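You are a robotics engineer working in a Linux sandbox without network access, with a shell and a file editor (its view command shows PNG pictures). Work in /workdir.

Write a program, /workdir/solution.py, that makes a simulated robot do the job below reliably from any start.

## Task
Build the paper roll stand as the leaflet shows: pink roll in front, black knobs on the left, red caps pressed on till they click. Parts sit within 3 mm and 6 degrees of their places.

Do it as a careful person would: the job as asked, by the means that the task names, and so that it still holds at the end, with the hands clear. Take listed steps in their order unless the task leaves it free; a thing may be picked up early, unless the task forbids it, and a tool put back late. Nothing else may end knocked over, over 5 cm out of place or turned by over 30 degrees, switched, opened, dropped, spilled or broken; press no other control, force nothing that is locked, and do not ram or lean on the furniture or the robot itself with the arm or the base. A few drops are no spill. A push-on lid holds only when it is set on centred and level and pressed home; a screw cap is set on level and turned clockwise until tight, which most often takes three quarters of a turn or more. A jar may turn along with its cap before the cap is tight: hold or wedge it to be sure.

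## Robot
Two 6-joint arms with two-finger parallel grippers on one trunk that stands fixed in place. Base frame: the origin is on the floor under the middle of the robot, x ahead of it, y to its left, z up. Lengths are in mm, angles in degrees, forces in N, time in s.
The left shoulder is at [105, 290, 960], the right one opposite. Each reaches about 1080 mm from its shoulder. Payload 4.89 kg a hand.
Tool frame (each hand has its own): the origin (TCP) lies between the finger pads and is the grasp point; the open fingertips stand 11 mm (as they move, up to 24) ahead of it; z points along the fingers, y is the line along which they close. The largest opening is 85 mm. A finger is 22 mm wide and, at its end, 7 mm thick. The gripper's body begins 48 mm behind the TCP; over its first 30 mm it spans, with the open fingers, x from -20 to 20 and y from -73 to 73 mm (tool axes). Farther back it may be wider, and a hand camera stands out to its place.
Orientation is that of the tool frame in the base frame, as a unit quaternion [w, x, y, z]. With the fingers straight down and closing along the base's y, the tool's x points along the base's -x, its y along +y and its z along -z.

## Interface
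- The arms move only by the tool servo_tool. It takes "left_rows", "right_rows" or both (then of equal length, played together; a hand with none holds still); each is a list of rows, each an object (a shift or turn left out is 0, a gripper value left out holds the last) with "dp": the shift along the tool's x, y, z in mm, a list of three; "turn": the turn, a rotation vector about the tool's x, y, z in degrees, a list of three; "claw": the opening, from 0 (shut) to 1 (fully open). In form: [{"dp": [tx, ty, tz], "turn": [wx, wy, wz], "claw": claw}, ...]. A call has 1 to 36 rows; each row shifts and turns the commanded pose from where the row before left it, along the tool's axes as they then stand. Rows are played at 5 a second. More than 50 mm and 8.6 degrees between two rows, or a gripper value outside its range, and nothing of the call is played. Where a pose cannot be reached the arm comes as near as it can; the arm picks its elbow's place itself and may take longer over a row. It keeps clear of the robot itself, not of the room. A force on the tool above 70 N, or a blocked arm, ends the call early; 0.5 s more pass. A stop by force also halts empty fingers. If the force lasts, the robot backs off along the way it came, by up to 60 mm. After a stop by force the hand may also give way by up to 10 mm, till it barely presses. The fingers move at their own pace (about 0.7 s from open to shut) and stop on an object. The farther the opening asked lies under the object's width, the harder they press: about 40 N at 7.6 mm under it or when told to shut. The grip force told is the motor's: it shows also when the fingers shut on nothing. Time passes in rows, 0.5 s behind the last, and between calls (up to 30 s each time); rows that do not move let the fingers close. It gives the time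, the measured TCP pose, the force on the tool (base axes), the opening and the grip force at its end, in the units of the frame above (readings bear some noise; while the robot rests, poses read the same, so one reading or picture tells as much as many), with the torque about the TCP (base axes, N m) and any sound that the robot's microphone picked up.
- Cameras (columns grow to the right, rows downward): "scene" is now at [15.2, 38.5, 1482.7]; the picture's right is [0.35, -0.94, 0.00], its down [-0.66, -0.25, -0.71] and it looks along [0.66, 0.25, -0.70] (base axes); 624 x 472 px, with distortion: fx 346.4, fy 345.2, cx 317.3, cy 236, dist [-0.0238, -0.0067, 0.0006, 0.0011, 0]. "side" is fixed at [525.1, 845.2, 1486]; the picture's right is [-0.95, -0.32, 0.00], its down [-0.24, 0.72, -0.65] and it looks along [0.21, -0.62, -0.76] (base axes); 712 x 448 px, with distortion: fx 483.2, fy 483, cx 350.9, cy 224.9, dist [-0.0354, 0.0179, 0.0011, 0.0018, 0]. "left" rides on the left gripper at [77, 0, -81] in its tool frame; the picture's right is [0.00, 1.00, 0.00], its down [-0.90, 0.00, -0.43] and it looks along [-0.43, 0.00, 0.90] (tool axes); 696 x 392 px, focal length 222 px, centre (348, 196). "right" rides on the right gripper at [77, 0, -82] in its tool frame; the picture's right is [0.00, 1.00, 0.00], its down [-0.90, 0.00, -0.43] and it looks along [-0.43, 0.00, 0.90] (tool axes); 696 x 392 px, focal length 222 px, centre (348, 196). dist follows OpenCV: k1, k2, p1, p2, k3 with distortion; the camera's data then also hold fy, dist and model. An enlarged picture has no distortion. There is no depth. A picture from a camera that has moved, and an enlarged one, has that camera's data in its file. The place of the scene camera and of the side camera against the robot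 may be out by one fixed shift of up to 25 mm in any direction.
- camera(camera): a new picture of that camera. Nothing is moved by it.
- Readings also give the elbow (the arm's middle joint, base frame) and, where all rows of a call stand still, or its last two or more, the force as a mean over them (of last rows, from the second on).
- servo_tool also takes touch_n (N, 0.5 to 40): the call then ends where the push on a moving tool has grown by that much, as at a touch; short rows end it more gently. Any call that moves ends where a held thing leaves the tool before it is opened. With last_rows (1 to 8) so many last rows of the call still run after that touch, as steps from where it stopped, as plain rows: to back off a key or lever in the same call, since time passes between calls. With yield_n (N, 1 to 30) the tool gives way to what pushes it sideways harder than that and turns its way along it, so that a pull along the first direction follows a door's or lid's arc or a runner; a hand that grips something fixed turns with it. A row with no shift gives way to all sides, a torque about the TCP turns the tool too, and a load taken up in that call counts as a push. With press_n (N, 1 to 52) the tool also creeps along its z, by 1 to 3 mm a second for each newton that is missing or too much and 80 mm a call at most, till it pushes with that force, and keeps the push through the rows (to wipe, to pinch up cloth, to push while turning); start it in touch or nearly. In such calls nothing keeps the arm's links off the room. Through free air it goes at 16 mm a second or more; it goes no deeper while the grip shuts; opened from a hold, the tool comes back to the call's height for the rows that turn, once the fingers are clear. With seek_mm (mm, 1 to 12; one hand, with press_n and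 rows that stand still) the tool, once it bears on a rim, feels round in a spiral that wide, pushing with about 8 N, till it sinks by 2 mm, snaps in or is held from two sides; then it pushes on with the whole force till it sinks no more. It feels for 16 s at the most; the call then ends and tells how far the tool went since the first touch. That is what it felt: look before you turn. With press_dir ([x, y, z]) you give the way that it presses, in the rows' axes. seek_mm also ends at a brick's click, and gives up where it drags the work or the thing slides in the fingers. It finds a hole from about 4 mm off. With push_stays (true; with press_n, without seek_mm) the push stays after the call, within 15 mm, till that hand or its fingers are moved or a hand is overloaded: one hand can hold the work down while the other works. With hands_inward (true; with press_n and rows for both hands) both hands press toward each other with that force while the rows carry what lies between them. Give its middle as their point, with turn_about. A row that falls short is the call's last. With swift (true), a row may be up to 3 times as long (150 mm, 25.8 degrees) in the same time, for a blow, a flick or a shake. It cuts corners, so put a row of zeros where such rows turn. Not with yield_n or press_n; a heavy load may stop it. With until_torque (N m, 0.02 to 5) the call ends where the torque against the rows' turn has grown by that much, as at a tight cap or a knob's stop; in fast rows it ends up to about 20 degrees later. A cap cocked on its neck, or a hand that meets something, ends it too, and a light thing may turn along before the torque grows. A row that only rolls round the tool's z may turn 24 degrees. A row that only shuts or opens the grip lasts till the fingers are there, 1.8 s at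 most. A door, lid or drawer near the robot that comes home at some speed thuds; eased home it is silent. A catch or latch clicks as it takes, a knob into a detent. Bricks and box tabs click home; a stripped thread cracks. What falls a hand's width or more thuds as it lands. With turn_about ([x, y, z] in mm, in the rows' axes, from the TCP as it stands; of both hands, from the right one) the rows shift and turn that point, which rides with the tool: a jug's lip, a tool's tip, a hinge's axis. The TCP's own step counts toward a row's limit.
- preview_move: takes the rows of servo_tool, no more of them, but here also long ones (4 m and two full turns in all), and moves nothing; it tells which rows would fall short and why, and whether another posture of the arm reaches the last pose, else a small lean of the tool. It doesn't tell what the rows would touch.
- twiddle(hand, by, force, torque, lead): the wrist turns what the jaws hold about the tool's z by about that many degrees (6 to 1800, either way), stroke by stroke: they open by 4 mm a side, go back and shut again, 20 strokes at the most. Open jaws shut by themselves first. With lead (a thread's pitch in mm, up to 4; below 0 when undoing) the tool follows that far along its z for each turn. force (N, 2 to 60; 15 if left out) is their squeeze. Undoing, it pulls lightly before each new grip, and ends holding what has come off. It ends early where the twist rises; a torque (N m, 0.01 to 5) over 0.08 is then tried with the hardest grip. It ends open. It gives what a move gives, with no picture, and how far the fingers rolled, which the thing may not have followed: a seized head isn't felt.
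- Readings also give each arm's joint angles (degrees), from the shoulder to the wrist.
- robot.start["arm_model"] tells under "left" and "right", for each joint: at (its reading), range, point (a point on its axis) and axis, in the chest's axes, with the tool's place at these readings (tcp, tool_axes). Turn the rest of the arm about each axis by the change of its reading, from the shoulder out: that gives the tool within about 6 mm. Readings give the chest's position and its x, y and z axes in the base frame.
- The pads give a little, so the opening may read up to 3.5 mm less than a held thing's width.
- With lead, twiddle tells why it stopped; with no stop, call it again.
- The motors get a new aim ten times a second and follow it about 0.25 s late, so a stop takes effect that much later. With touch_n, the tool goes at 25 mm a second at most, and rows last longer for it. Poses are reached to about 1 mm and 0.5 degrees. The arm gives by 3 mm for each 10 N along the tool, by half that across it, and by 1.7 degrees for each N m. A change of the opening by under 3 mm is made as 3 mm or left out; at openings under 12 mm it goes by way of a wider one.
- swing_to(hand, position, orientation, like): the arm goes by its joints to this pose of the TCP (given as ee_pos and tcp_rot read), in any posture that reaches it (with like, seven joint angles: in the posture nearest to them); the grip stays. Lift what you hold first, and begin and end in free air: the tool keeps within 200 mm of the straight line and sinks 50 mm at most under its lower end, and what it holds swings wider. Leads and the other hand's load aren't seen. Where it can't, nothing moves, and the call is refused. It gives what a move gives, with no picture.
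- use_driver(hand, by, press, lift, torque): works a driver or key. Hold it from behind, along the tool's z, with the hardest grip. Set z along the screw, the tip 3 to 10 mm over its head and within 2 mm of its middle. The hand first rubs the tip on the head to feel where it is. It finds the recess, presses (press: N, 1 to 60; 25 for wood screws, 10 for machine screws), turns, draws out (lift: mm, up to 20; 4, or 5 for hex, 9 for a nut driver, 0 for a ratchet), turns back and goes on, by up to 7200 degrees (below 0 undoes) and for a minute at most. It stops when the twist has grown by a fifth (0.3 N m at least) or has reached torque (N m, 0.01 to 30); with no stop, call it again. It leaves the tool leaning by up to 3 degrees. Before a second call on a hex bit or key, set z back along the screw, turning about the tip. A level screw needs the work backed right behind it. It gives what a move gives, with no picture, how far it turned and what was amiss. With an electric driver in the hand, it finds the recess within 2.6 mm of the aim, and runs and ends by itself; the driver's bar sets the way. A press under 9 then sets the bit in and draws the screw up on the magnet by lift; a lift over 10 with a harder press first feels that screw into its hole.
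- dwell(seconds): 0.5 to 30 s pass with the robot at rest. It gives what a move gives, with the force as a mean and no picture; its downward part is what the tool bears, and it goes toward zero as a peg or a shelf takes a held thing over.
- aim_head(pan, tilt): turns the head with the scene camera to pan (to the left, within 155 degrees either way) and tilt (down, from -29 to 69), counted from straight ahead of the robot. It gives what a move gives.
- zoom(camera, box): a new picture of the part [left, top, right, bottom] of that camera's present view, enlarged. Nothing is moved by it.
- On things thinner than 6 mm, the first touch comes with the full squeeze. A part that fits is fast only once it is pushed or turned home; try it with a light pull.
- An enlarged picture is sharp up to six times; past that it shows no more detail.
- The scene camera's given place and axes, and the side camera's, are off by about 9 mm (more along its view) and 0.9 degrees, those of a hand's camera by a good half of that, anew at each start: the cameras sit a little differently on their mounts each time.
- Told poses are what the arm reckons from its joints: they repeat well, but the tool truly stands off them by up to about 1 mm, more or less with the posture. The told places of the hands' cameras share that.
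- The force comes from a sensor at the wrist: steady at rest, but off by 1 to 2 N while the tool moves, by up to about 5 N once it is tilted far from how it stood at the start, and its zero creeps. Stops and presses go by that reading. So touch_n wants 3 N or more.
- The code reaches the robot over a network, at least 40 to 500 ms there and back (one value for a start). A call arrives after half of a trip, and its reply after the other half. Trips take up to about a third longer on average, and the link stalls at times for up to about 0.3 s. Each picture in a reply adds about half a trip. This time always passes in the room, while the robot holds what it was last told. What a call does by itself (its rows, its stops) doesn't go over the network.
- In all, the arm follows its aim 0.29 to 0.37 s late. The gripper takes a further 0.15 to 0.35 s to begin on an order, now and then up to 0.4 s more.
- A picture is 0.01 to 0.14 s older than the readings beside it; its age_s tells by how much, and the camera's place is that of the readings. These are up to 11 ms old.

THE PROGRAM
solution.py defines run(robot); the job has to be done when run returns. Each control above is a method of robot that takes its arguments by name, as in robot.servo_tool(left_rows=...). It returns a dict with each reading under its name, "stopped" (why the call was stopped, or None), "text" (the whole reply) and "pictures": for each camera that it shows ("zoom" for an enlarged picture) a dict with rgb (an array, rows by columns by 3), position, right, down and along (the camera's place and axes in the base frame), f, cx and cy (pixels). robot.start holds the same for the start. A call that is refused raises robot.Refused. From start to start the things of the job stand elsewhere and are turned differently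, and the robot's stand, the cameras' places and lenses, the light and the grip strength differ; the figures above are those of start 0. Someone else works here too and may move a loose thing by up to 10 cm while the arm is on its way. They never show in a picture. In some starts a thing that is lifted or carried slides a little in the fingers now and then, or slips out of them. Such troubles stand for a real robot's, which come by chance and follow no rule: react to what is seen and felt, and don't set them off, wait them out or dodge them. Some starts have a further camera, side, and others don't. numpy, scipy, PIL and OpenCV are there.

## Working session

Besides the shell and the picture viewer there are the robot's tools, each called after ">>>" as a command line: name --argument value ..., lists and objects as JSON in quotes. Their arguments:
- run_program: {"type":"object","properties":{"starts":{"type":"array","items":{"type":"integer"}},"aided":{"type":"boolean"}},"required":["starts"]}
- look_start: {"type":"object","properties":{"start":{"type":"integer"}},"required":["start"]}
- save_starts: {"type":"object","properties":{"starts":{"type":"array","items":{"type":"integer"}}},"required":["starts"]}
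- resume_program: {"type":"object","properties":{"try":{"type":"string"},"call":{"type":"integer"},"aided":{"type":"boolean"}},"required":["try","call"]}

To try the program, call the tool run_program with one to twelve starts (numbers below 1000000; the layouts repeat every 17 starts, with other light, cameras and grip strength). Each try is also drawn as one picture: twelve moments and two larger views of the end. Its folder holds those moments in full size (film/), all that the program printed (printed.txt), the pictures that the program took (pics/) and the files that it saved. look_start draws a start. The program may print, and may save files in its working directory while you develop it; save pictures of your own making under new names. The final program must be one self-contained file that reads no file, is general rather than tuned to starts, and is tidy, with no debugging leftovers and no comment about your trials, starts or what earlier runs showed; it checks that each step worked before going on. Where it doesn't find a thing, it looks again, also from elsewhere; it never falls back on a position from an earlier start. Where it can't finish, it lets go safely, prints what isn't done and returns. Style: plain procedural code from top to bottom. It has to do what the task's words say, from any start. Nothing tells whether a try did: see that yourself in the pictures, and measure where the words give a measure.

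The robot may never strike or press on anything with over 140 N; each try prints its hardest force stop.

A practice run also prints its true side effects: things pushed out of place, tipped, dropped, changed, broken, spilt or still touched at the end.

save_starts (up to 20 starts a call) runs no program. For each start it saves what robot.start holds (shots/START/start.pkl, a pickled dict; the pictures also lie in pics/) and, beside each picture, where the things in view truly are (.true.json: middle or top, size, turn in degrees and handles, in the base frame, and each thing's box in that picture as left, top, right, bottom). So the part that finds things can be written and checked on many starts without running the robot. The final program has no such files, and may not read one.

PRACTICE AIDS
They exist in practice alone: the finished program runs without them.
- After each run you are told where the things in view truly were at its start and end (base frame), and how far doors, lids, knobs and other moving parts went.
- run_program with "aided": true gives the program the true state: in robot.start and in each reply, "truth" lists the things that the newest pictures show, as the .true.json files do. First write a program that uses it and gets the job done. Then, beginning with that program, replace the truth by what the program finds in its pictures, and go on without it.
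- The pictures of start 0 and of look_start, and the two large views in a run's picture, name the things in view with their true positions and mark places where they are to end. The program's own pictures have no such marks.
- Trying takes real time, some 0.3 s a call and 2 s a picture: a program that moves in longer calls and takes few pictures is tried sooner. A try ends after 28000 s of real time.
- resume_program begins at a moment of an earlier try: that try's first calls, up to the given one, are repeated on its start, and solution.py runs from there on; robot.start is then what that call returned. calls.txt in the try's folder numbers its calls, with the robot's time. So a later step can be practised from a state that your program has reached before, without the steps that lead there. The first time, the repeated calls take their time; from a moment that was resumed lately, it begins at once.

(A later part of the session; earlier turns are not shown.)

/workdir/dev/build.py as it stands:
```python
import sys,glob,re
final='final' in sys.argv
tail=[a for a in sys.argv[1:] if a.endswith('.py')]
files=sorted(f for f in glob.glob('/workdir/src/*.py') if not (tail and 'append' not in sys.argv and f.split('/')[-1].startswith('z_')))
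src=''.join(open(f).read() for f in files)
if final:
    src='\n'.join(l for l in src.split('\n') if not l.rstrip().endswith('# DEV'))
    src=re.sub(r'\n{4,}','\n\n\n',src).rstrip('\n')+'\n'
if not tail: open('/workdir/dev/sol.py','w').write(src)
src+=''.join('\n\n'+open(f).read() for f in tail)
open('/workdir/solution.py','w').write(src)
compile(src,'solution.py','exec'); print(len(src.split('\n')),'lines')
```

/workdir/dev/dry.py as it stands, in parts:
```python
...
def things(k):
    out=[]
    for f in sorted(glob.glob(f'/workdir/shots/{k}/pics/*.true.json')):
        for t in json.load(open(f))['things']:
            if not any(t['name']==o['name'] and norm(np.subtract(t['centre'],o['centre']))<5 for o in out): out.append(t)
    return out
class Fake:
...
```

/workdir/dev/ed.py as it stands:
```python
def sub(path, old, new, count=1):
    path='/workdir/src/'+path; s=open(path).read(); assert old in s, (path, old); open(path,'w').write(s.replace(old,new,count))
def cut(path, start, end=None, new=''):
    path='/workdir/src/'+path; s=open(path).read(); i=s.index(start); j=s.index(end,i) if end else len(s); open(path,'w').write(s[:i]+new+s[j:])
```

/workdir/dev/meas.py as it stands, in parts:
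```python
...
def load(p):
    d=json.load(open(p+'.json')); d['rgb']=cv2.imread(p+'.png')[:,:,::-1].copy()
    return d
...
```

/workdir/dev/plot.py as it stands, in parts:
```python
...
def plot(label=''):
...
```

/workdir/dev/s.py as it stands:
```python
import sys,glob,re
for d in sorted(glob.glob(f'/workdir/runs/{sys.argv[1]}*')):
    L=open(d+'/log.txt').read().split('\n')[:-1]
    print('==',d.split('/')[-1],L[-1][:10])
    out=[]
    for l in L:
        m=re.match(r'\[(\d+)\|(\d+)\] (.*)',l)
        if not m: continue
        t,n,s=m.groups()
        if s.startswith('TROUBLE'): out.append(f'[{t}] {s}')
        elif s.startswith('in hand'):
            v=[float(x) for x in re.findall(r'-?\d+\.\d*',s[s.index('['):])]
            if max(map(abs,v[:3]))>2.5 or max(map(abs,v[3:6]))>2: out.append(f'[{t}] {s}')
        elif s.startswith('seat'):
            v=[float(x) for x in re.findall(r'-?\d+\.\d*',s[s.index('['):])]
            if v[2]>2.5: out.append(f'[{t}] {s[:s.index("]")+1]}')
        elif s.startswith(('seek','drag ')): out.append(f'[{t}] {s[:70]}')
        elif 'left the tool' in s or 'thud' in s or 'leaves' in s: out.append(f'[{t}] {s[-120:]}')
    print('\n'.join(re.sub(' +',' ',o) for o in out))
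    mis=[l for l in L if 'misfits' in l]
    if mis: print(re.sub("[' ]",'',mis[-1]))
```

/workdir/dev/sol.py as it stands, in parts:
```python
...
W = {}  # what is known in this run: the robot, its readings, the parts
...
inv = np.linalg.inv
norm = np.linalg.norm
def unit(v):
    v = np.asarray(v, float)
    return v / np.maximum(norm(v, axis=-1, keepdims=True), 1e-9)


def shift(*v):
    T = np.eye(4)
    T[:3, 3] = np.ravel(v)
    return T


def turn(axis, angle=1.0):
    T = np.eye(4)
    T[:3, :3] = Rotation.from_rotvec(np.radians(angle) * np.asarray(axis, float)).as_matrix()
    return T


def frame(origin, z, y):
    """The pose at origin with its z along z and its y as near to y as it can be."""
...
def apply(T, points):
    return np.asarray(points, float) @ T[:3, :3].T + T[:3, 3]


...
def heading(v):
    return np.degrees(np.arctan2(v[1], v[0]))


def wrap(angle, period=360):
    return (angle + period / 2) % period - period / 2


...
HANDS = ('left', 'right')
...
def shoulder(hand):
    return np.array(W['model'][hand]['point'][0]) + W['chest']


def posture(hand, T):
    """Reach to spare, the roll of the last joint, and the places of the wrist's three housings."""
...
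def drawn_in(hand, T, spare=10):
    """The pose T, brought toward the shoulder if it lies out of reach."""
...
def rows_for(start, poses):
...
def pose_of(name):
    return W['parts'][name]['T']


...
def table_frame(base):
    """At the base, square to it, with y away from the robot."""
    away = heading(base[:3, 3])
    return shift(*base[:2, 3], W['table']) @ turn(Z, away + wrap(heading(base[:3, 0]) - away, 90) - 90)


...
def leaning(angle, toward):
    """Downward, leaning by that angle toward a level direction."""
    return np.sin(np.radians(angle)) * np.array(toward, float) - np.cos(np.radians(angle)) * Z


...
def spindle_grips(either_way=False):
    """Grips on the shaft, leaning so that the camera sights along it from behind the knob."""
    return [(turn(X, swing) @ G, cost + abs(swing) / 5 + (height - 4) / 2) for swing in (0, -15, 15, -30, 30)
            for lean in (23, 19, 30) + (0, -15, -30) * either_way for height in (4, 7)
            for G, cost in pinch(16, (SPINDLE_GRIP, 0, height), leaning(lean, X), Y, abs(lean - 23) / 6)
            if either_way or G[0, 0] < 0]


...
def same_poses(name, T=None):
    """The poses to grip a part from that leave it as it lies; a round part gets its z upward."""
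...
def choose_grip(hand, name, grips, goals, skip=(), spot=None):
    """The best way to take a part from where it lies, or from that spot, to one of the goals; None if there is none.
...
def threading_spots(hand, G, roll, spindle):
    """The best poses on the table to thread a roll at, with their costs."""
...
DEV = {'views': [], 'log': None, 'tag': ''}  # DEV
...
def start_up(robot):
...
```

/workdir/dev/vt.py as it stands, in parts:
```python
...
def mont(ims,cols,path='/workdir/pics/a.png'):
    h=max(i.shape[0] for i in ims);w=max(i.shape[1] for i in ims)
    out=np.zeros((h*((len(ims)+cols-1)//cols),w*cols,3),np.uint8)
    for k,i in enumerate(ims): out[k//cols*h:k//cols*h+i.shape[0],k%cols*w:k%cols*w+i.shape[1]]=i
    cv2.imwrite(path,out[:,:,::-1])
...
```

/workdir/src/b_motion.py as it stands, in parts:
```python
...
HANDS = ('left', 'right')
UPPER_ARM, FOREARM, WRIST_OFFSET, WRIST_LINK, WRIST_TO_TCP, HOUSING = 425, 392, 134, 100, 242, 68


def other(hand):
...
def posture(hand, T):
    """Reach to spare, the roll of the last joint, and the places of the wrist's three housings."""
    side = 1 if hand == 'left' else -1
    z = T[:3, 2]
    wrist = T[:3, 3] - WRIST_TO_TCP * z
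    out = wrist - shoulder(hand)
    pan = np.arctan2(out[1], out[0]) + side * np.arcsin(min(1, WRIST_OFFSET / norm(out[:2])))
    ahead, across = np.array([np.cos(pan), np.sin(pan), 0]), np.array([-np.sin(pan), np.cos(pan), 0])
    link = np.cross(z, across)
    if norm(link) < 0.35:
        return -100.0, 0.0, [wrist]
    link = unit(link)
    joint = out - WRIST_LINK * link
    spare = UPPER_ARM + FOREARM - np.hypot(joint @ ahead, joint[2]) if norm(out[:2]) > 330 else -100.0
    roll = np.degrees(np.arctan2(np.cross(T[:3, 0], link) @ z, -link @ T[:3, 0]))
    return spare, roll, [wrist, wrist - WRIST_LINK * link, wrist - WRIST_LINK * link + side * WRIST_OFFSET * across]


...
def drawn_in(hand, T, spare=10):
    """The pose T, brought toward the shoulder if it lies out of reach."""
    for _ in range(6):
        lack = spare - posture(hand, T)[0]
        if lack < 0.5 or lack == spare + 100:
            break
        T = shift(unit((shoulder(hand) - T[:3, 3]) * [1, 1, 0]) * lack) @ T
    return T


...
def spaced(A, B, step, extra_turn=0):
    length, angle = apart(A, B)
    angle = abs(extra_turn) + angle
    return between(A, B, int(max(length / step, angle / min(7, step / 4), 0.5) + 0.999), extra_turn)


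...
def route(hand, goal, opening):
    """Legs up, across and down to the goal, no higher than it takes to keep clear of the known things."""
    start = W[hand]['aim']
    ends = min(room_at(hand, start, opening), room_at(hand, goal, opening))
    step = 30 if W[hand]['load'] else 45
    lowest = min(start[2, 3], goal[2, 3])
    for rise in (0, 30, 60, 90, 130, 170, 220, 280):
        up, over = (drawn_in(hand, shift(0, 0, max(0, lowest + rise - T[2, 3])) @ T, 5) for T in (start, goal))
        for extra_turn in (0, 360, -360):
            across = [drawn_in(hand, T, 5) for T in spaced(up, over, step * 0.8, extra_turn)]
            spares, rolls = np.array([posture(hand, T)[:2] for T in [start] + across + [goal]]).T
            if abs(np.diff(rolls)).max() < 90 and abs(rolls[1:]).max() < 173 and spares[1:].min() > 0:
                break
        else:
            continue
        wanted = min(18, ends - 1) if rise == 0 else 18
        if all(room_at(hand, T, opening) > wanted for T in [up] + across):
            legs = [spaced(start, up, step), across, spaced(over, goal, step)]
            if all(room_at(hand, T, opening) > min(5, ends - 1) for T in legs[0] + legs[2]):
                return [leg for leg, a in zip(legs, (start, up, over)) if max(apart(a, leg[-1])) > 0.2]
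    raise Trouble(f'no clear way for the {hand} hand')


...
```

```bash
cd /workdir && cat runs/021_start77/log.txt | cut -c1-220 | head -40; python dev/s.py 021_start79; python dev/s.py 021_start82; grep -n "" runs/021_start79/log.txt | sed -n '/SAVED p/,$p' | cut -c1-200 | head -30
```

```text
[0|0] search base [ 709.77 -475.36  740.  ] up [0. 0. 1.] [0.9  0.9  0.9  0.9  0.74 0.74 0.68 0.51 0.48 0.48]
[6|2] camera left [-3.14  0.05 -0.8 ] [ 0.47 -0.26 -0.27] 1.0
[6|3] camera right [ -2.05   2.28 -11.45] [-0.13 -0.12  0.38] 0.99
[6|3] TROUBLE no clear way for the right hand
[6|3] search base [ 709.77 -475.36  740.  ] up [0. 0. 1.] [0.9  0.9  0.9  0.9  0.74 0.74 0.68 0.51 0.48 0.48]
[12|5] camera left [-3.14  0.05 -0.8 ] [ 0.48 -0.26 -0.27] 1.0
[12|6] camera right [ -2.05   2.29 -11.45] [-0.12 -0.12  0.38] 0.98
[12|6] TROUBLE no clear way for the right hand
[12|6] search base [ 709.77 -475.36  740.  ] up [0. 0. 1.] [0.9  0.9  0.9  0.9  0.74 0.74 0.68 0.51 0.48 0.48]
[18|8] camera left [-3.13  0.04 -0.8 ] [ 0.47 -0.26 -0.27] 1.0
[18|9] camera right [ -2.07   2.28 -11.46] [-0.13 -0.11  0.38] 1.0
[18|9] TROUBLE no clear way for the right hand
[18|9] search base [ 709.77 -475.36  740.  ] up [0. 0. 1.] [0.9  0.9  0.9  0.9  0.74 0.74 0.68 0.51 0.48 0.48]
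[24|11] camera left [-3.14  0.04 -0.8 ] [ 0.47 -0.26 -0.27] 1.0
[24|12] camera right [ -2.03   2.3  -11.45] [-0.12 -0.12  0.39] 0.99
[24|12] TROUBLE no clear way for the right hand
[24|12] search base [ 709.77 -475.36  740.  ] up [0. 0. 1.] [0.9  0.9  0.9  0.9  0.74 0.74 0.68 0.51 0.48 0.48]
[30|14] camera left [-3.14  0.05 -0.8 ] [ 0.48 -0.26 -0.27] 1.0
[30|15] camera right [ -2.04   2.31 -11.46] [-0.12 -0.12  0.39] 0.99
[30|15] TROUBLE no clear way for the right hand
[30|15] search base [ 709.77 -475.36  740.  ] up [0. 0. 1.] [0.9  0.9  0.9  0.9  0.74 0.74 0.68 0.51 0.48 0.48]
[36|17] camera left [-3.14  0.05 -0.81] [ 0.48 -0.26 -0.27] 1.0
[36|18] camera right [ -2.04   2.31 -11.46] [-0.11 -0.12  0.39] 0.99
[36|18] TROUBLE no clear way for the right hand
== 021_start79 [805|357] 
[82] seat side 2 0 [-0.19 -0.38 11.26]
[124] seat side 1 0 [-0.47 -0.07 11.65]
[258] drag [ 763.74 -521.44] -45.37 -> [ 687.92 -487.57 738.63] 0 grip [ -0
[278] drag [ 694.78 -492.94] -47.17 -> [ 687.92 -487.57 738.63] -59.8 grip 
[298] 1.4 -0.4] w 61.5 stopped in row 4 (right hand): the held thing left the tool; the commanded pose is now the measured one
[303] 0. -0.4] w 60.0 stopped in row 3 (right hand): the held thing left the tool; the commanded pose is now the measured one
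[310] drag [ 694.31 -492.1 ] -105.91 -> [ 667.92 -467.57 738.63] 0 grip [ -
[369] in hand pink roll [ 0.18 -0. -1.16] [-0. -2.03 0. ] 0.61 view 37
[565] TROUBLE there is no room to thread the brown roll
[615] TROUBLE there is no room to thread the brown roll
[662] TROUBLE there is no room to thread the brown roll
[710] TROUBLE there is no room to thread the brown roll
[758] TROUBLE there is no room to thread the brown roll
[805] TROUBLE there is no room to thread the brown roll
[520|234]misfits{pinkroll:3.3,spindle2:1.7}
== 021_start82 [701|356] 
[137] in hand bar 2 [-1.22 -0. 7.84] [ 0. 0.33 -0. ] 0.99 view 16
[142] seat bar 2 0 [0.1 0.49 3.74]
[167] TROUBLE the grip missed
[182] TROUBLE bar 1 is not where it was
[563] in hand cap 1 [ 1.74 0. -5.59] [-0. -4.16 0. ] 0.93 view 66
[701|356]misfits{side2:0.5,side1:0.5,pinkroll:1.1,cap1:0.3,spindle1:0.3,cap2:0.6,spindle2:0.7,brownroll:1.5}
222:[520|234] SAVED p
223:[520|234] grip spindle 1 5 12.56 [56.   -4.82 17.98] z [-0.11 -0.39 -0.91] room 3.9 3.9
224:[520|234] grip spindle 1 0 none
225:[520|234] grip spindle 1 1038 11.46 [60.    0.   16.28] z [ 0.  0. -1.] room 5.93 3.24
226:[520|234] grip spindle 1 0 none
227:[529|235] grip spindle 1 1038 11.46 [60.    0.   16.28] z [ 0.  0. -1.] room 5.93 3.24
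228:[534|238] track spindle 1 [0.9  0.74 0.  ] [ 0.    0.   -0.05] 0.77 view 53
229:[539|240]     right {'touch_n': 6} [ 860.2 -226.7  777.2] F [ 0.  -0.5  0.6] w 26.5 
230:[541|241] closed 16.0 F [-0.1 -0.5  0.7] 27.3
231:[543|242] lifted spindle 1 F [ 0.4 -0.6 -1.2] [0.1, 0.05, -0.02]
232:[554|246] in hand spindle 1 [-0.2   0.    0.55] [-0.   -0.51 -0.  ] 0.78 view 54
233:[559|248]     right {'touch_n': 4} [ 722.9 -673.9  766.9] F [0.3 0.  0.9] w 15.5 stopped in row 5 (right hand): the force on the tool changed by as much as was asked
234:[565|252] track spindle 1 [-0.32 -3.28 -0.01] [-0.01 -0.    0.23] 0.7 view 55
235:[565|252] grip spindle 1 30 9.61 [56.    4.82 17.98] z [ 0.39  0.04 -0.92] room 1.6 1.6
236:[565|252] grip spindle 1 0 none
237:[565|252] TROUBLE there is no room to thread the brown roll
238:[581|257] stand [-0.03 -0.17 -0.18] [-0.    0.09  0.14] 0.77 view 56
239:[581|257] grip spindle 1 30 9.61 [56.    4.82 17.98] z [ 0.39  0.04 -0.92] room 1.6 1.6
240:[581|257] grip spindle 1 0 none
241:[581|257] grip spindle 1 1584 11.36 [60.    0.   16.28] z [-0.02 -0.02 -1.  ] room 3.24 3.24
242:[581|257] grip spindle 1 0 none
243:[590|258] grip spindle 1 1584 11.36 [60.    0.   16.28] z [-0.02 -0.02 -1.  ] room 3.24 3.24
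244:[594|261] track spindle 1 [-0.51  0.25 -0.01] [ 0.   -0.   -0.06] 0.74 view 57
245:[599|263]     right {'touch_n': 6} [ 724.4 -676.3  766.7] F [ 0.6 -0.3  0.2] w 23.2 
246:[601|264] closed 15.2 F [0.6 0.  0.3] 26.6
247:[603|265] lifted spindle 1 F [ 0.2 -0.2 -0.9] [0.02, 0.05, -0.02]
248:[604|267] in hand spindle 1 [-0.49  0.    1.5 ] [-0.    1.11  0.  ] 0.84 view 58
249:[609|269]     right {'touch_n': 4} [ 723.  -674.2  766.7] F [ 0.3 -0.3  0.9] w 15.2 stopped in row 5 (right hand): the force on the tool changed by as much as was asked
250:[615|273] track spindle 1 [0.3  2.07 0.01] [ 0.01 -0.   -0.51] 0.63 view 59
251:[615|273] grip spindle 1 30 9.6 [56.    4.82 17.98] z [ 0.39  0.04 -0.92] room 1.6 1.6
```

```bash
cd /workdir && cat dev/vt.py; cat dev/plot.py; cat dev/dry.py
```

```text
import pickle,sys,glob,numpy as np,cv2
sys.path.insert(0,'/workdir/dev')
import sol
from sol import *
def loadv(run):
    L=[]
    d=run if '/' in run else glob.glob(f'/workdir/runs/{run}*')[0]
    with open(d+'/views.pkl','rb') as f:
        while True:
            try: v=pickle.load(f)
            except EOFError: break
            L.append(v)
    return L
def opened(v):
    if 'rgb' not in v:
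        v['rgb']=cv2.imdecode(v['png'],1); v['image']=cv2.GaussianBlur(v['rgb'].astype(np.float32),(0,0),0.8)
    return v
def draw(v,items=(),s=1.0,gamma=0.8,label=None):
    v=opened(v)
    im=cv2.resize((255*(v['rgb']/255)**gamma).astype(np.uint8),None,fx=s,fy=s,interpolation=cv2.INTER_CUBIC if s>1 else cv2.INTER_AREA)
    for it in items:
        kind,T=it[:2]; col=it[2] if len(it)>2 else (0,255,0)
        P,D=outline(kind,T,v)
        for u in project(v,P)[0]: cv2.circle(im,tuple(np.round(((u+.5)*s-.5)*8).astype(int)),5,col,-1,cv2.LINE_AA,3)
    cv2.putText(im,str(v.get('id','') if label is None else label),(4,16),0,.55,(255,0,0),2)
    return im
def mont(ims,cols,path='/workdir/pics/a.png'):
    h=max(i.shape[0] for i in ims);w=max(i.shape[1] for i in ims)
    out=np.zeros((h*((len(ims)+cols-1)//cols),w*cols,3),np.uint8)
    for k,i in enumerate(ims): out[k//cols*h:k//cols*h+i.shape[0],k%cols*w:k%cols*w+i.shape[1]]=i
    cv2.imwrite(path,out[:,:,::-1])
def truthT(t,table=740):
    c=np.array(t['centre']);n=t['name'];y=t['yaw']
    foot=shift(c[0],c[1],table)
    if n=='roll stand base': return 'base',foot@turn(Z,y)
    if n=='slotted side': return 'side',foot@turn(Z,y)
    if n=='notched bar': return 'bar',foot@turn(Z,y)
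    if n.endswith('paper roll'): return n.split()[0],shift(c)@turn(Z,y+90)
    if n=='spindle cap': return 'cap',foot@turn(Y,-90)
    if n=='spindle':
        return 'spindle',shift(c)@turn(Z,wrap(y,180)-90)@shift(-91,0,0)
    if n=='spindle rest': return 'rest',foot@turn(Z,y+90)
    if n=='roll cradle': return 'cradle',foot@turn(Z,y+90)
    return None,None
def restore(L,i,hand=None):
    v=opened(L[i]); W.clear(); W.update(parts={n:dict(p) for n,p in v['parts'].items()},table=v['table'],built=[],lost=[]); DEV['log']=sys.stdout
    for h in HANDS:
        vs=[opened(u) for u in L[:12] if u['hand']==h and u['f']<230]
        W[h]={'white':table_white(vs[:3]) if vs else None,'load':{}}
    return v
import sys; sys.path.insert(0,'/workdir/dev')
import dry, sol
from sol import *
def plot(label=''):
    im=np.full((560,700,3),255,np.uint8); s=0.42
    c=W['table frame'][:2,3]*0.7
    def px(p): return np.c_[350-(p[:,1]-c[1])*s,300-(p[:,0]-c[0])*s].round().astype(np.int32)
    col={'base':(90,60,30),'side':(220,170,90),'bar':(30,60,200),'pink':(240,60,130),'brown':(170,110,40),'spindle':(90,90,90),'cap':(230,0,0)}
    for n,p in W['parts'].items():
        for sd in SOLIDS[p['kind']]:
            q=cv2.convexHull(px(apply(p['T'],skin([sd],20))))
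            if p['kind'] in col: cv2.fillConvexPoly(im,q,col[p['kind']])
            else: cv2.polylines(im,[q],True,(170,170,170))
    cv2.polylines(im,[px(apply(pose_of('base'),[(-30,-103,0),(30,-103,0)]))],False,(0,200,0),3)
    for h in HANDS:
        u=tuple(px(shoulder(h)[None])[0].tolist()); cv2.circle(im,u,8,(0,0,0),-1); cv2.circle(im,u,int(920*s),(0,150,0)); cv2.circle(im,u,int(360*s),(150,0,0))
    cv2.putText(im,str(label),(5,18),0,.5,(0,0,0)); return im
if __name__=='__main__':
    from vt import mont
    ims=[]
    for k in sys.argv[1:]:
        r=dry.dry(int(k)); print(r); ims.append(plot(r[:70]))
    mont(ims,2)
import sys,json,glob,pickle,time,io,os,traceback
sys.path.insert(0,'/workdir/dev')
import numpy as np, sol
from sol import *
from vt import truthT
def things(k):
    out=[]
    for f in sorted(glob.glob(f'/workdir/shots/{k}/pics/*.true.json')):
        for t in json.load(open(f))['things']:
            if not any(t['name']==o['name'] and norm(np.subtract(t['centre'],o['centre']))<5 for o in out): out.append(t)
    return out
class Fake:
    class Refused(Exception): pass
    def __init__(s,start):
        s.start=start; s.T={}; s.w={h:85. for h in HANDS}; s.t=0
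        for h in HANDS:
            w,x,y,z=start[h+'_tcp_rot']; T=shift(start[h+'_ee_pos']); T[:3,:3]=Rotation.from_quat([x,y,z,w]).as_matrix(); s.T[h]=T
    def servo_tool(s,**a):
        for h in HANDS:
            for r in a.get(h+'_rows',[]):
                assert norm(r.get('dp',[0,0,0]))<=50 and norm(r.get('turn',[0,0,0]))<=8.6, r
                s.T[h]=s.T[h]@shift(r.get('dp',[0,0,0]))@turn(r.get('turn',[0,0,0])); s.t+=.2
                assert posture(h,s.T[h])[0]>-3, ('out of reach',h,posture(h,s.T[h])[0])
                if 'claw' in r:
                    w=85*r['claw']; s.w[h]=w+9 if (w<s.w[h] and round(w+9,1) in (20,12,52,16,26,21.5,50.7,22)) else w
        s.t+=.7
        d={'stopped':None,'text':'heard: snap' if len([k for k in a if 'rows' in k])==2 else '','t':s.t}
        for h in HANDS:
            x,y,z,w=Rotation.from_matrix(s.T[h][:3,:3]).as_quat()
            d.update({h+'_ee_pos':s.T[h][:3,3].tolist(),h+'_tcp_rot':[w,x,y,z],h+'_gripper_width':s.w[h],h+'_force':[0,0,0],h+'_grip_force':0,h+'_wrist_torque':[0,0,0]})
        return d
def fake_survey(k,move=np.eye(4)):
    P=W['parts']; th=things(k)
    for t in th:
        kind,T=truthT(t)
        if kind is None or kind in('rest','cradle'): continue
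        name=next(n for n in NAMES[kind] if n not in P); P[name]={'kind':kind,'T':move@T}
    tf=table_frame(pose_of('base'))
    for n in NAMES['spindle']:
        if n in P and pose_of(n)[:3,0]@tf[:3,0]<0: P[n]['T']=pose_of(n)@shift(182,0,0)@turn(Z,180)
    if 'spindle 2' not in P and 'spindle 1' in P: P['spindle 2']={'kind':'spindle','T':pose_of('spindle 1')@shift(0,48,0)}
    assert all(n in P for n in KIND),[n for n in KIND if n not in P]
    hand=min(HANDS,key=lambda h:norm(pose_of('base')[:3,3]-shoulder(h)))
    W['table frame']=tf; W['hull']=ConvexHull(np.vstack([apply(pose_of(n),SKIN[KIND[n]])[:,:2] for n in KIND])).equations
    mark_surroundings(); W['hands']=hand,other(hand); park(other(hand))
    travel(hand, drawn_in(hand, frame(apply(tf,(0,-100,230)), -Z, -tf[:3, 0]), 20), 85)
    log('labelposes',[(round((pose_of('base')@turn(Z,a))[:3,1]@tf[:3,1],1),label_pose(hand,pose_of('base')@turn(Z,a),230) is not None) for a in (0,180)])
def fake_knob(roll):
    W['parts'][W['threaded'][roll]]=e=sys._getframe(2).f_locals['entry']
    return -70-(inv(pose_of(roll))@e['T'])[0,3]
def dry(k,move=np.eye(4),tag=None):
    W.clear(); tag=tag or k
    DEV.update(log=open(f'/workdir/dry/{tag}.txt','w'),n=0,strict=True)
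    sol.survey=lambda: fake_survey(k,move); sol.survey.__name__='survey'
    sol.snap=lambda *a,**k: {}
    sol.track=lambda *a,**k: True
    sol.track_stand=lambda v: v.update(levelled=np.eye(4)) is None
    sol.track_in_hand=sol.colour_agrees=lambda *a,**k: True
    sol.find_knob=lambda roll,spindle,views: fake_knob(roll)
    sol.table_white=lambda v: 1
    sol.save_state=lambda t: log('STATE',t)
    sol.dev_call=lambda *a: None
    t0=time.process_time(); r=Fake(pickle.load(open(f'/workdir/shots/{k}/start.pkl','rb')))
    start_up(r); msg='ok'
    so=sys.stdout; sys.stdout=io.StringIO()
    try: sol.build()
    except Trouble as e: msg='TROUBLE '+str(e)+' @'+'>'.join(f.name for f in traceback.extract_tb(e.__traceback__)[3:])
    except Exception as e: msg='CRASH '+repr(e)+' @'+'>'.join(f'{f.name}:{f.lineno}' for f in traceback.extract_tb(e.__traceback__)[3:])
    sys.stdout=so
    txt=open(f'/workdir/dry/{tag}.txt').read()
    return f"{tag} {W.get('hands',['?'])[0]} built {len(W['built'])} drags {txt.count('] drag')} t {r.t:.0f} cpu {time.process_time()-t0:.0f} {msg}"
if __name__=='__main__':
    os.makedirs('/workdir/dry',exist_ok=True)
    from multiprocessing import Pool
    ks=[int(a) for a in sys.argv[1:]] or range(17)
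    with Pool(2) as p:
        for l in p.imap(dry,ks): print(l,flush=True)
```

>>> save_starts --starts '[77]'

```text
shots/77: start.pkl, pics/000_scene.true.json, pics/000_right.true.json, pics/000_left.true.json, pics/000_side.true.json
```

```bash
cd /workdir && cat > /tmp/a.py <<'E'
import sys; sys.path.insert(0,'/workdir/dev')
from dry import *
r=Fake(pickle.load(open('/workdir/shots/77/start.pkl','rb'))); start_up(r)
print(W['right']['T'], r.start['right_joint angles'], posture('right',W['right']['T'])[:2], shoulder('right'))
table=table_frame(shift(709.77,-475.36,740)@turn(Z,-134))
for spot in [(-260, -100, 230), (0, -100, 230), (200, -100, 230)]:
    g=drawn_in('right', frame(apply(table, spot), -Z, -table[:3, 0]), 20); print(g[:3,3],posture('right',g)[:2])
for k in range(17):
    s=pickle.load(open(f'/workdir/shots/{k}/start.pkl','rb')); print(k,s['left_ee_pos'],s['right_ee_pos'],s['left_joint angles'][-1],s['right_joint angles'][-1])
E
python /tmp/a.py; ls shots
```

```text
[[  -1.     0.     0.   342.2]
 [   0.     1.     0.  -503.7]
 [  -0.     0.    -1.  1052.2]
 [   0.     0.     0.     1. ]] [-43.7, -32.7, 0.0, 126.1, 93.5, 89.9, -43.7] (-100.0, np.float64(-43.67359193137312)) [  60.  -420.   959.9]
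[ 818.45 -218.87  970.  ] (np.float64(98.20372665478692), np.float64(49.019697063762266))
[ 637.84 -405.89  970.  ] (np.float64(290.46448448424917), np.float64(31.993524653560264))
[ 498.9  -549.76  970.  ] (np.float64(395.63576037880205), np.float64(10.50533478488777))
0 [511.4, 435.2, 1072.8] [555.3, -74.8, 1055.9] -19.3 22.1
1 [557.8, 437.4, 1041.4] [474.0, 23.7, 1083.3] -17.6 34.3
2 [557.5, 363.5, 1091.7] [560.2, -26.3, 1004.6] -9.1 26.1
3 [482.6, 401.1, 1044.7] [559.4, -32.3, 1083.0] -16.1 25.6
4 [480.0, 369.9, 1029.8] [557.1, -64.1, 1050.9] -11.8 23.0
5 [509.6, 470.0, 1040.7] [560.6, -13.0, 1058.5] -23.5 27.1
6 [483.4, 479.6, 1048.1] [553.8, -85.5, 1088.9] -26.3 21.2
7 [454.9, 421.9, 1052.6] [560.5, -10.7, 1026.4] -20.0 27.3
8 [546.9, 581.8, 1012.1] [556.1, -70.8, 1033.7] -33.6 22.3
9 [560.1, -16.4, 1073.0] [427.4, -481.1, 1048.8] 29.5 -30.5
10 [492.2, 353.2, 1031.4] [560.2, -7.3, 1084.8] -9.1 27.6
11 [558.9, -37.0, 1019.4] [365.6, -469.9, 1065.3] 31.0 -34.9
12 [562.9, 457.8, 999.9] [557.7, -55.8, 1046.9] -19.8 23.7
13 [569.1, 565.5, 1079.5] [559.1, -37.2, 1037.8] -30.8 25.2
14 [578.6, 387.3, 1017.2] [552.3, -95.8, 1066.7] -11.4 20.3
15 [501.9, 473.7, 1056.6] [551.8, -96.8, 1037.6] -24.5 20.2
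16 [557.6, -58.4, 1025.9] [444.0, -537.1, 1077.0] 32.7 -36.4
0
1
10
11
12
13
14
15
16
2
3
4
5
6
7
77
8
9
```

```bash
cd /workdir && python - <<'E'
import sys; sys.path.insert(0,'dev')
from ed import *
sub('b_motion.py',"UPPER_ARM, FOREARM, WRIST_OFFSET, WRIST_LINK, WRIST_TO_TCP, HOUSING = 425, 392, 134, 100, 242, 68\n",
"UPPER_ARM, FOREARM, WRIST_OFFSET, WRIST_LINK, WRIST_TO_TCP, HOUSING = 425, 392, 134, 100, 242, 68\nNEAREST = 330  # of the wrist to the shoulder's axis\n")
sub('b_motion.py',"if norm(out[:2]) > 330 else","if norm(out[:2]) > NEAREST else")
sub('b_motion.py','''    """The pose T, brought toward the shoulder if it lies out of reach."""
''','''    """The pose T, brought toward the shoulder if it lies out of reach, or away from it if it lies too near."""
    out = (apply(T, [0, 0, -WRIST_TO_TCP]) - shoulder(hand)) * [1, 1, 0]
    T = shift(unit(out) * max(0, NEAREST + 1 - norm(out))) @ T
''')
sub('b_motion.py','''            across = [drawn_in(hand, T, 5) for T in spaced(up, over, step * 0.8, extra_turn)]
''','''            across = [drawn_in(hand, T, 5) for T in spaced(up, over, step * 0.8, extra_turn)]
            across = [T for A, B in zip([up] + across, across) for T in spaced(A, B, step * 1.01)]
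''')
E
python dev/build.py; cat > /tmp/a.py <<'E'
import sys; sys.path.insert(0,'/workdir/dev')
from plot import *
from vt import mont
import pickle
ims=[]
for t in ('moved','p'):
    W.update(pickle.load(open(f'/workdir/runs/021_start79/W_{t}.pkl','rb'))); ims.append(plot(t))
mont(ims,2)
E
python /tmp/a.py
```

```text
2173 lines
```

View /workdir/pics/a.png

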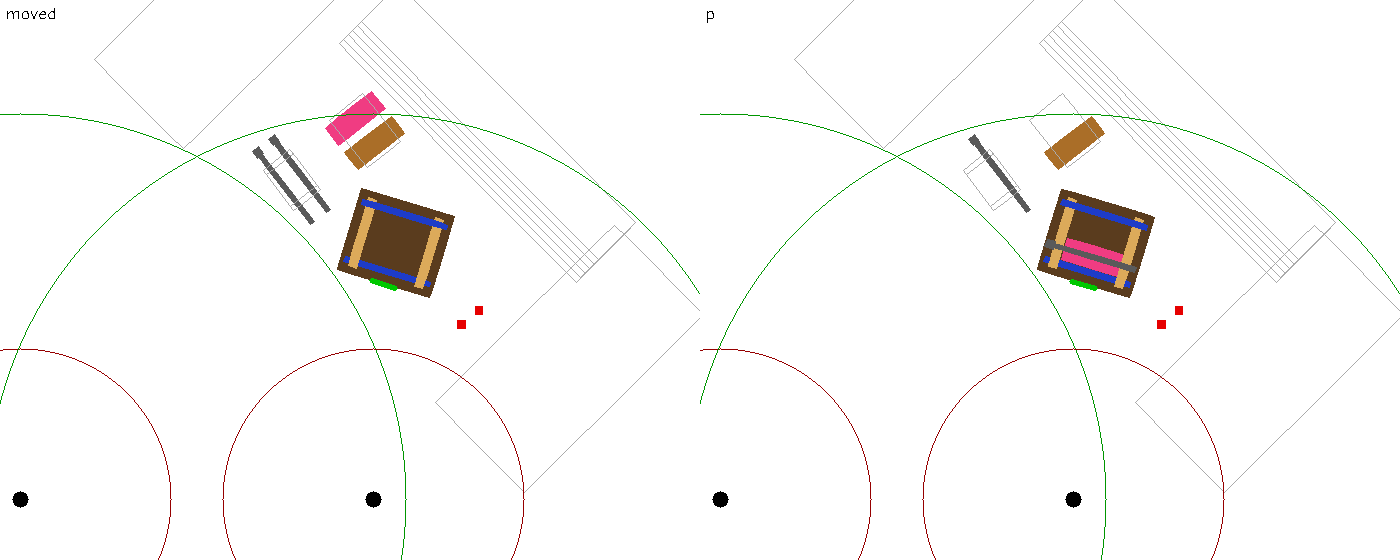

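View /workdir/runs/021_start79/film.png

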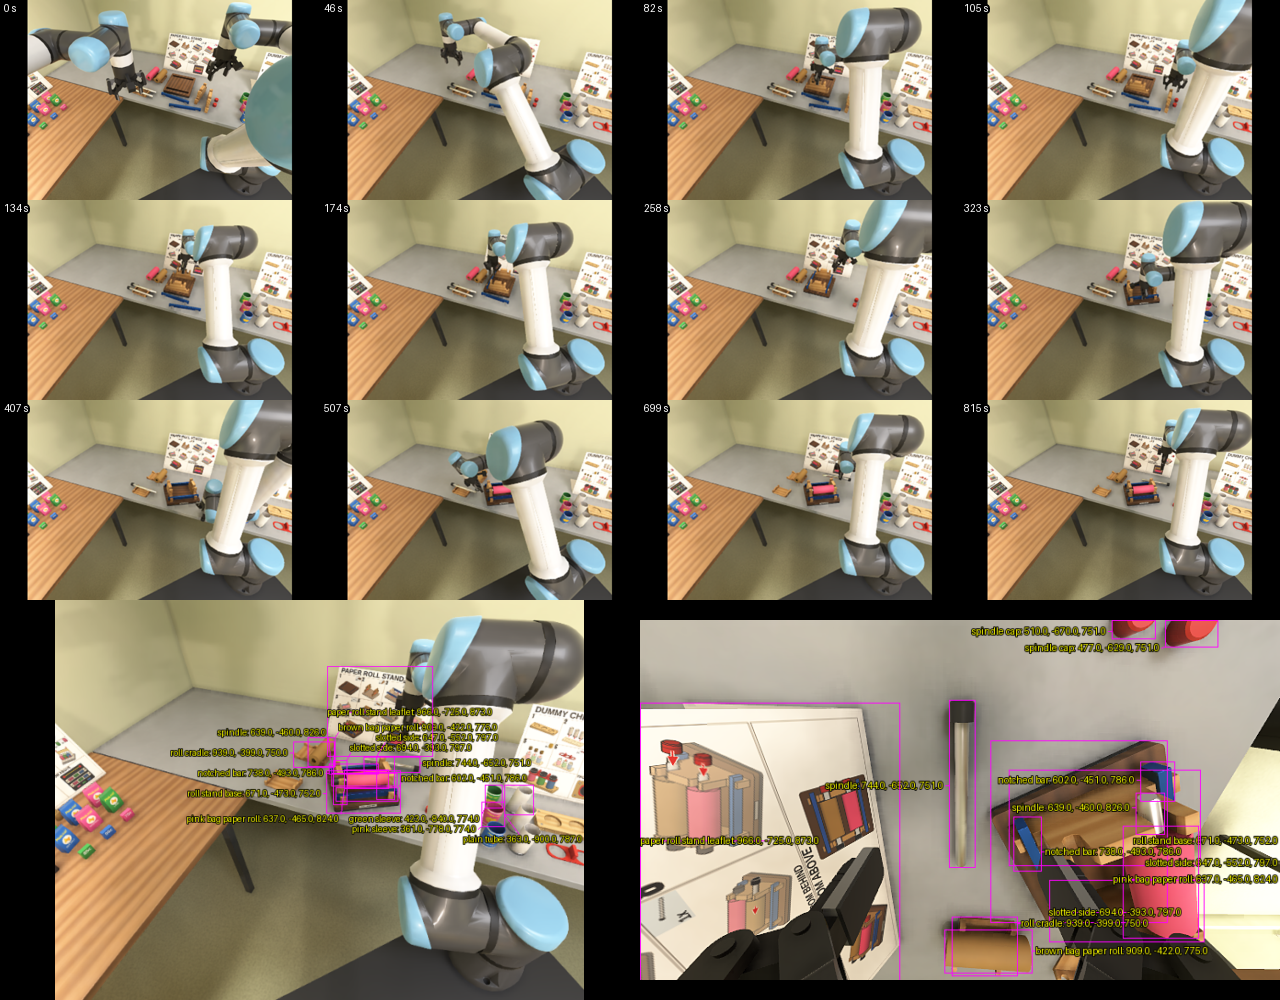

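```bash
cd /workdir && grep -n "grip spindle\|grip pink\|track pink" runs/021_start79/log.txt | head -12 | cut -c1-170; cat > /tmp/a.py <<'E'
import sys; sys.path.insert(0,'/workdir/dev')
from plot import *
import pickle,time
DEV['log']=sys.stdout
for t,roll,sp in (('moved','pink roll','spindle 2'),('p','brown roll','spindle 1')):
    W.update(pickle.load(open(f'/workdir/runs/021_start79/W_{t}.pkl','rb')))
    print(t, W['extent'])
    for G,c in spindle_grips():
        if c>7 or G[2,3]>18.5 and abs(G[1,3])<1: continue
        can=choose_grip('right',sp,[(G,c)],[(same_poses(sp)[0],0)],(),pose_of(sp))
        t0=time.time();s=threading_spots('right',G,roll,sp)
        print(G[:3,3],G[:3,2],round(c,1),can and round(can[0],1),[( (inv(W['table frame'])@T)[:2,3].round().tolist(), round(heading((inv(W['table frame'])@T)[:,0])), round(k,1)) for T,k in s[:3]],round(time.time()-t0,1))
E
OMP_NUM_THREADS=1 python /tmp/a.py
```

```text
21:[52|13] track pink roll [0.08 0.06 0.03] [ 0.    0.   -0.03] 0.69 view 3
163:[330|152] grip spindle 2 4 8.71 [56.    0.   15.61] z [-0.26 -0.2  -0.95] room 5.24 5.24
164:[330|152] grip spindle 1 5 12.55 [56.    0.   15.61] z [-0.26 -0.2  -0.95] room 5.24 5.24
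165:[330|152] grip spindle 2 6 20.31 [56.   -9.31 16.12] z [ 0.03 -0.57 -0.82] room 0.38 0.38
166:[330|152] grip spindle 1 0 none
167:[330|152] grip pink roll 630 7.11 [ 0.    0.   12.43] z [ 0.  0. -1.] room 5.12 8
168:[330|152] grip pink roll 0 none
169:[344|153] grip pink roll 630 7.11 [ 0.    0.   12.43] z [ 0.  0. -1.] room 5.12 8
170:[351|157] track pink roll [ 0.24 -0.2   0.  ] [ 0.    0.   -0.02] 0.66 view 36
176:[378|171] track pink roll [-0.65 -1.91  0.  ] [ 0.   -0.    0.01] 0.77 view 38
177:[380|172] grip spindle 2 2 4.75 [56.    0.   15.61] z [-0.26 -0.2  -0.95] room 5.24 8
184:[407|185] track pink roll [ 0.   -0.25 -0.22] [0. 0. 0.] 0.84 view 40
moved (array([-364.14, -238.32,   -0.  ]), array([297.86, 115.  ,  95.  ]))
[55.2   0.   15.31] [ 0.39  0.   -0.92] 0.0 12.6 [([225.0, 80.0], 0, np.float64(4.6))] 6.7
[55.2   0.   18.31] [ 0.39  0.   -0.92] 1.5 14.2 [([225.0, 80.0], 0, np.float64(4.6))] 6.3
[56.    0.   15.61] [ 0.33  0.   -0.95] 0.7 8.7 [([225.0, 20.0], 90, np.float64(3.7)), ([225.0, 80.0], 0, np.float64(4.5))] 6.4
[53.86  0.   14.64] [ 0.5   0.   -0.87] 1.2 None [] 6.4
[53.86  0.   17.64] [ 0.5   0.   -0.87] 2.7 None [([225.0, 80.0], 0, np.float64(4.8))] 6.1
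[55.2   3.96 14.78] [ 0.39 -0.24 -0.89] 3.0 None [] 6.3
[55.2   4.74 17.68] [ 0.39 -0.24 -0.89] 4.5 None [] 5.9
[56.    4.04 15.08] [ 0.33 -0.24 -0.91] 3.7 None [] 6.1
[56.    4.82 17.98] [ 0.33 -0.24 -0.91] 5.2 None [] 5.9
[53.86  3.79 14.14] [ 0.5  -0.22 -0.84] 4.2 None [] 5.8
[53.86  4.56 17.04] [ 0.5  -0.22 -0.84] 5.7 None [] 5.9
[55.2  -3.96 14.78] [ 0.39  0.24 -0.89] 3.0 None [] 5.8
[55.2  -4.74 17.68] [ 0.39  0.24 -0.89] 4.5 None [] 5.8
[56.   -4.04 15.08] [ 0.33  0.24 -0.91] 3.7 None [] 5.9
[56.   -4.82 17.98] [ 0.33  0.24 -0.91] 5.2 None [] 5.9
[53.86 -3.79 14.14] [ 0.5   0.22 -0.84] 4.2 None [] 5.8
[53.86 -4.56 17.04] [ 0.5   0.22 -0.84] 5.7 None [] 5.8
[55.2   7.65 13.25] [ 0.39 -0.46 -0.8 ] 6.0 None [] 6.3
[56.    7.81 13.52] [ 0.33 -0.47 -0.82] 6.7 None [] 6.3
[55.2  -7.65 13.25] [ 0.39  0.46 -0.8 ] 6.0 None [] 5.8
[56.   -7.81 13.52] [ 0.33  0.47 -0.82] 6.7 None [] 5.9
p (array([-364.14, -238.32,   -0.  ]), array([297.86, 115.  ,  95.  ]))
[55.2   0.   15.31] [ 0.39  0.   -0.92] 0.0 None [([225.0, 80.0], 0, np.float64(4.6))] 5.4
[55.2   0.   18.31] [ 0.39  0.   -0.92] 1.5 None [([225.0, 80.0], 0, np.float64(4.6))] 5.3
[56.    0.   15.61] [ 0.33  0.   -0.95] 0.7 12.6 [([225.0, 20.0], 90, np.float64(3.7)), ([225.0, 80.0], 0, np.float64(4.5))] 5.4
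[53.86  0.   14.64] [ 0.5   0.   -0.87] 1.2 None [] 5.2
[53.86  0.   17.64] [ 0.5   0.   -0.87] 2.7 None [([225.0, 80.0], 0, np.float64(4.8))] 5.1
[55.2   3.96 14.78] [ 0.39 -0.24 -0.89] 3.0 None [] 5.3
[55.2   4.74 17.68] [ 0.39 -0.24 -0.89] 4.5 None [] 5.4
[56.    4.04 15.08] [ 0.33 -0.24 -0.91] 3.7 None [] 5.4
[56.    4.82 17.98] [ 0.33 -0.24 -0.91] 5.2 None [] 5.4
[53.86  3.79 14.14] [ 0.5  -0.22 -0.84] 4.2 None [] 5.4
[53.86  4.56 17.04] [ 0.5  -0.22 -0.84] 5.7 None [] 5.3
[55.2  -3.96 14.78] [ 0.39  0.24 -0.89] 3.0 21.5 [] 5.3
[55.2  -4.74 17.68] [ 0.39  0.24 -0.89] 4.5 None [] 5.3
[56.   -4.04 15.08] [ 0.33  0.24 -0.91] 3.7 17.1 [] 5.3
[56.   -4.82 17.98] [ 0.33  0.24 -0.91] 5.2 12.6 [] 5.4
[53.86 -3.79 14.14] [ 0.5   0.22 -0.84] 4.2 None [] 5.5
[53.86 -4.56 17.04] [ 0.5   0.22 -0.84] 5.7 None [] 5.4
[55.2   7.65 13.25] [ 0.39 -0.46 -0.8 ] 6.0 None [] 5.8
[56.    7.81 13.52] [ 0.33 -0.47 -0.82] 6.7 None [] 5.8
[55.2  -7.65 13.25] [ 0.39  0.46 -0.8 ] 6.0 None [] 5.4
[56.   -7.81 13.52] [ 0.33  0.47 -0.82] 6.7 None [] 5.5
```

```bash
cd /workdir && cat > /tmp/a.py <<'E'
import sys; sys.path.insert(0,'/workdir/dev')
from dry import *
for k in list(range(17))+[77]:
    th=things(k); right=[t for t in th if t['name']=='roll stand base'][0]['centre'][1]<0
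    sl=[t for t in th if t['name']=='blue sleeve']
    R=turn(Z,135 if right else 90)
    def f(n): return sorted([(*apply(R,t['centre'])[:2].round().astype(int).tolist(),int(wrap(t['yaw']+(135 if right else 90),360 if 'base' in n else 180))) for t in th if t['name']==n])
    print(k,*[str(f(n)).replace(' ','')[1:-1] for n in ('roll stand base','slotted side','notched bar','roll cradle','spindle rest','spindle cap','blue sleeve')],sep=' | ')
E
python /tmp/a.py
```

```text
0 | (-215,820,-1) | (-38,798,-8),(10,732,0) | (-220,692,0),(-184,661,-1) |  | (-507,675,-80) | (48,860,-26),(65,680,15) | (245,667,0)
1 | (-225,821,-1) | (-40,716,-8),(10,732,0) | (-220,692,0),(-198,650,3) | (-447,849,-15) | (-502,684,-86) | (-55,857,72),(107,734,-88) | 
2 | (-188,911,90) | (-26,832,0),(10,782,0) | (-189,735,-7),(-123,681,-1) |  | (-453,759,89) | (76,872,-23),(85,712,59) | (245,717,0)
3 | (-223,876,5) | (-59,716,1),(5,809,13) | (-244,720,-2),(-230,650,-6) |  | (-482,677,87) | (107,838,-34),(124,699,6) | (245,667,0)
4 | (-227,908,5) | (-68,881,-6),(8,859,6) | (-180,761,-6),(-143,702,-6) |  | (-492,737,-82) | (76,692,0),(107,866,33) | (245,717,0)
5 | (-213,843,7) | (-38,709,-1),(24,749,1) | (-248,692,-1),(-230,625,2) | (-460,844,-11) | (-496,686,-82) | (49,874,-66),(74,690,14) | (245,667,0)
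6 | (-228,871,2) | (-61,777,0),(-21,800,1) | (-194,710,8),(-166,644,-7) |  | (-482,695,-86) | (79,822,-76),(121,717,-35) | (245,667,0)
7 | (-218,876,-8) | (-53,764,-5),(26,747,2) | (-245,654,-4),(-225,699,-4) |  | (-498,711,-77) | (-16,890,-12),(102,690,15) | (245,667,0)
8 | (-207,824,5) | (-38,744,-6),(12,722,1) | (-231,679,3),(-196,636,-2) |  | (-471,668,86) | (19,885,80),(106,677,-6) | (245,667,0)
9 | (-158,831,1) | (-2,783,-3),(69,844,-17) | (-280,636,8),(-193,692,-6) |  |  | (163,846,-74),(186,705,-33) | (295,667,0)
10 | (-218,903,-8) | (-53,849,8),(11,788,-1) | (-267,749,-5),(-170,692,2) |  | (-513,766,-86) | (58,932,-71),(122,797,22) | (245,717,0)
11 | (-171,908,90) | (0,834,-13),(59,782,0) | (-168,754,-7),(-80,689,8) |  | (-421,740,82) | (107,782,0),(113,834,47) | (296,717,0)
12 | (-204,863,87) | (-36,769,5),(18,723,5) | (-227,698,7),(-201,653,-1) | (-426,867,9) | (-493,710,-90) | (40,898,0),(86,677,-10) | (245,667,0)
13 | (-220,867,-3) | (-51,773,6),(1,753,-4) | (-228,716,4),(-193,638,8) |  | (-474,713,81) | (73,773,-64),(87,634,-15) | (245,667,0)
14 | (-197,889,2) | (-35,796,0),(13,824,1) | (-188,697,0),(-173,742,-4) | (-457,910,27) | (-490,747,88) | (31,700,-23),(93,885,9) | (245,717,0)
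15 | (-201,821,-3) | (-47,750,-4),(14,755,0) | (-220,648,-1),(-220,692,0) |  | (-461,689,86) | (44,910,-67),(82,740,74) | (245,667,0)
16 | (-177,881,2) | (1,867,7),(69,811,1) | (-204,678,-2),(-103,750,2) |  |  | (146,920,-4),(186,839,34) | (296,717,0)
77 | (-158,831,1) | (-2,783,-3),(69,844,-17) | (-280,636,8),(-193,692,-6) |  |  | (163,846,-74),(186,705,-33) | (295,667,0)
```

```bash
cd /workdir && cat > dev/t_near.py <<'E'
def run(robot):
    start_up(robot)
    import re
    for hand in HANDS:
        s = 1 if hand == 'left' else -1
        for az in (-50, -20, 10, 40):
            out = turn(Z, s * az)[:3, 0]
            res = []
            for lean, z in ((23, 800), (0, 800), (0, 1000)):
                def P(r):
                    zz = leaning(lean, out)
                    wrist = shoulder(hand) * [1, 1, 0] + r * out
                    T = frame(wrist + WRIST_TO_TCP * zz, zz, np.cross(Z, out)); T[2, 3] = z
                    return T
                poses = [P(450)] + [P(r) for r in (400, 350, 320, 300, 280, 260, 240, 220)]
                t = robot.preview_move(**{hand + '_rows': rows_for(W[hand]['T'], poses)})['text']
                res.append(' '.join(l for l in t.split('\n') if not l.startswith(('t:', 'left_', 'right_', 'chest', 'head')))[:90])
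            print(hand, az, res if len(set(res)) > 1 else res[0])
E
python dev/build.py append dev/t_near.py
```

```text
2193 lines
```

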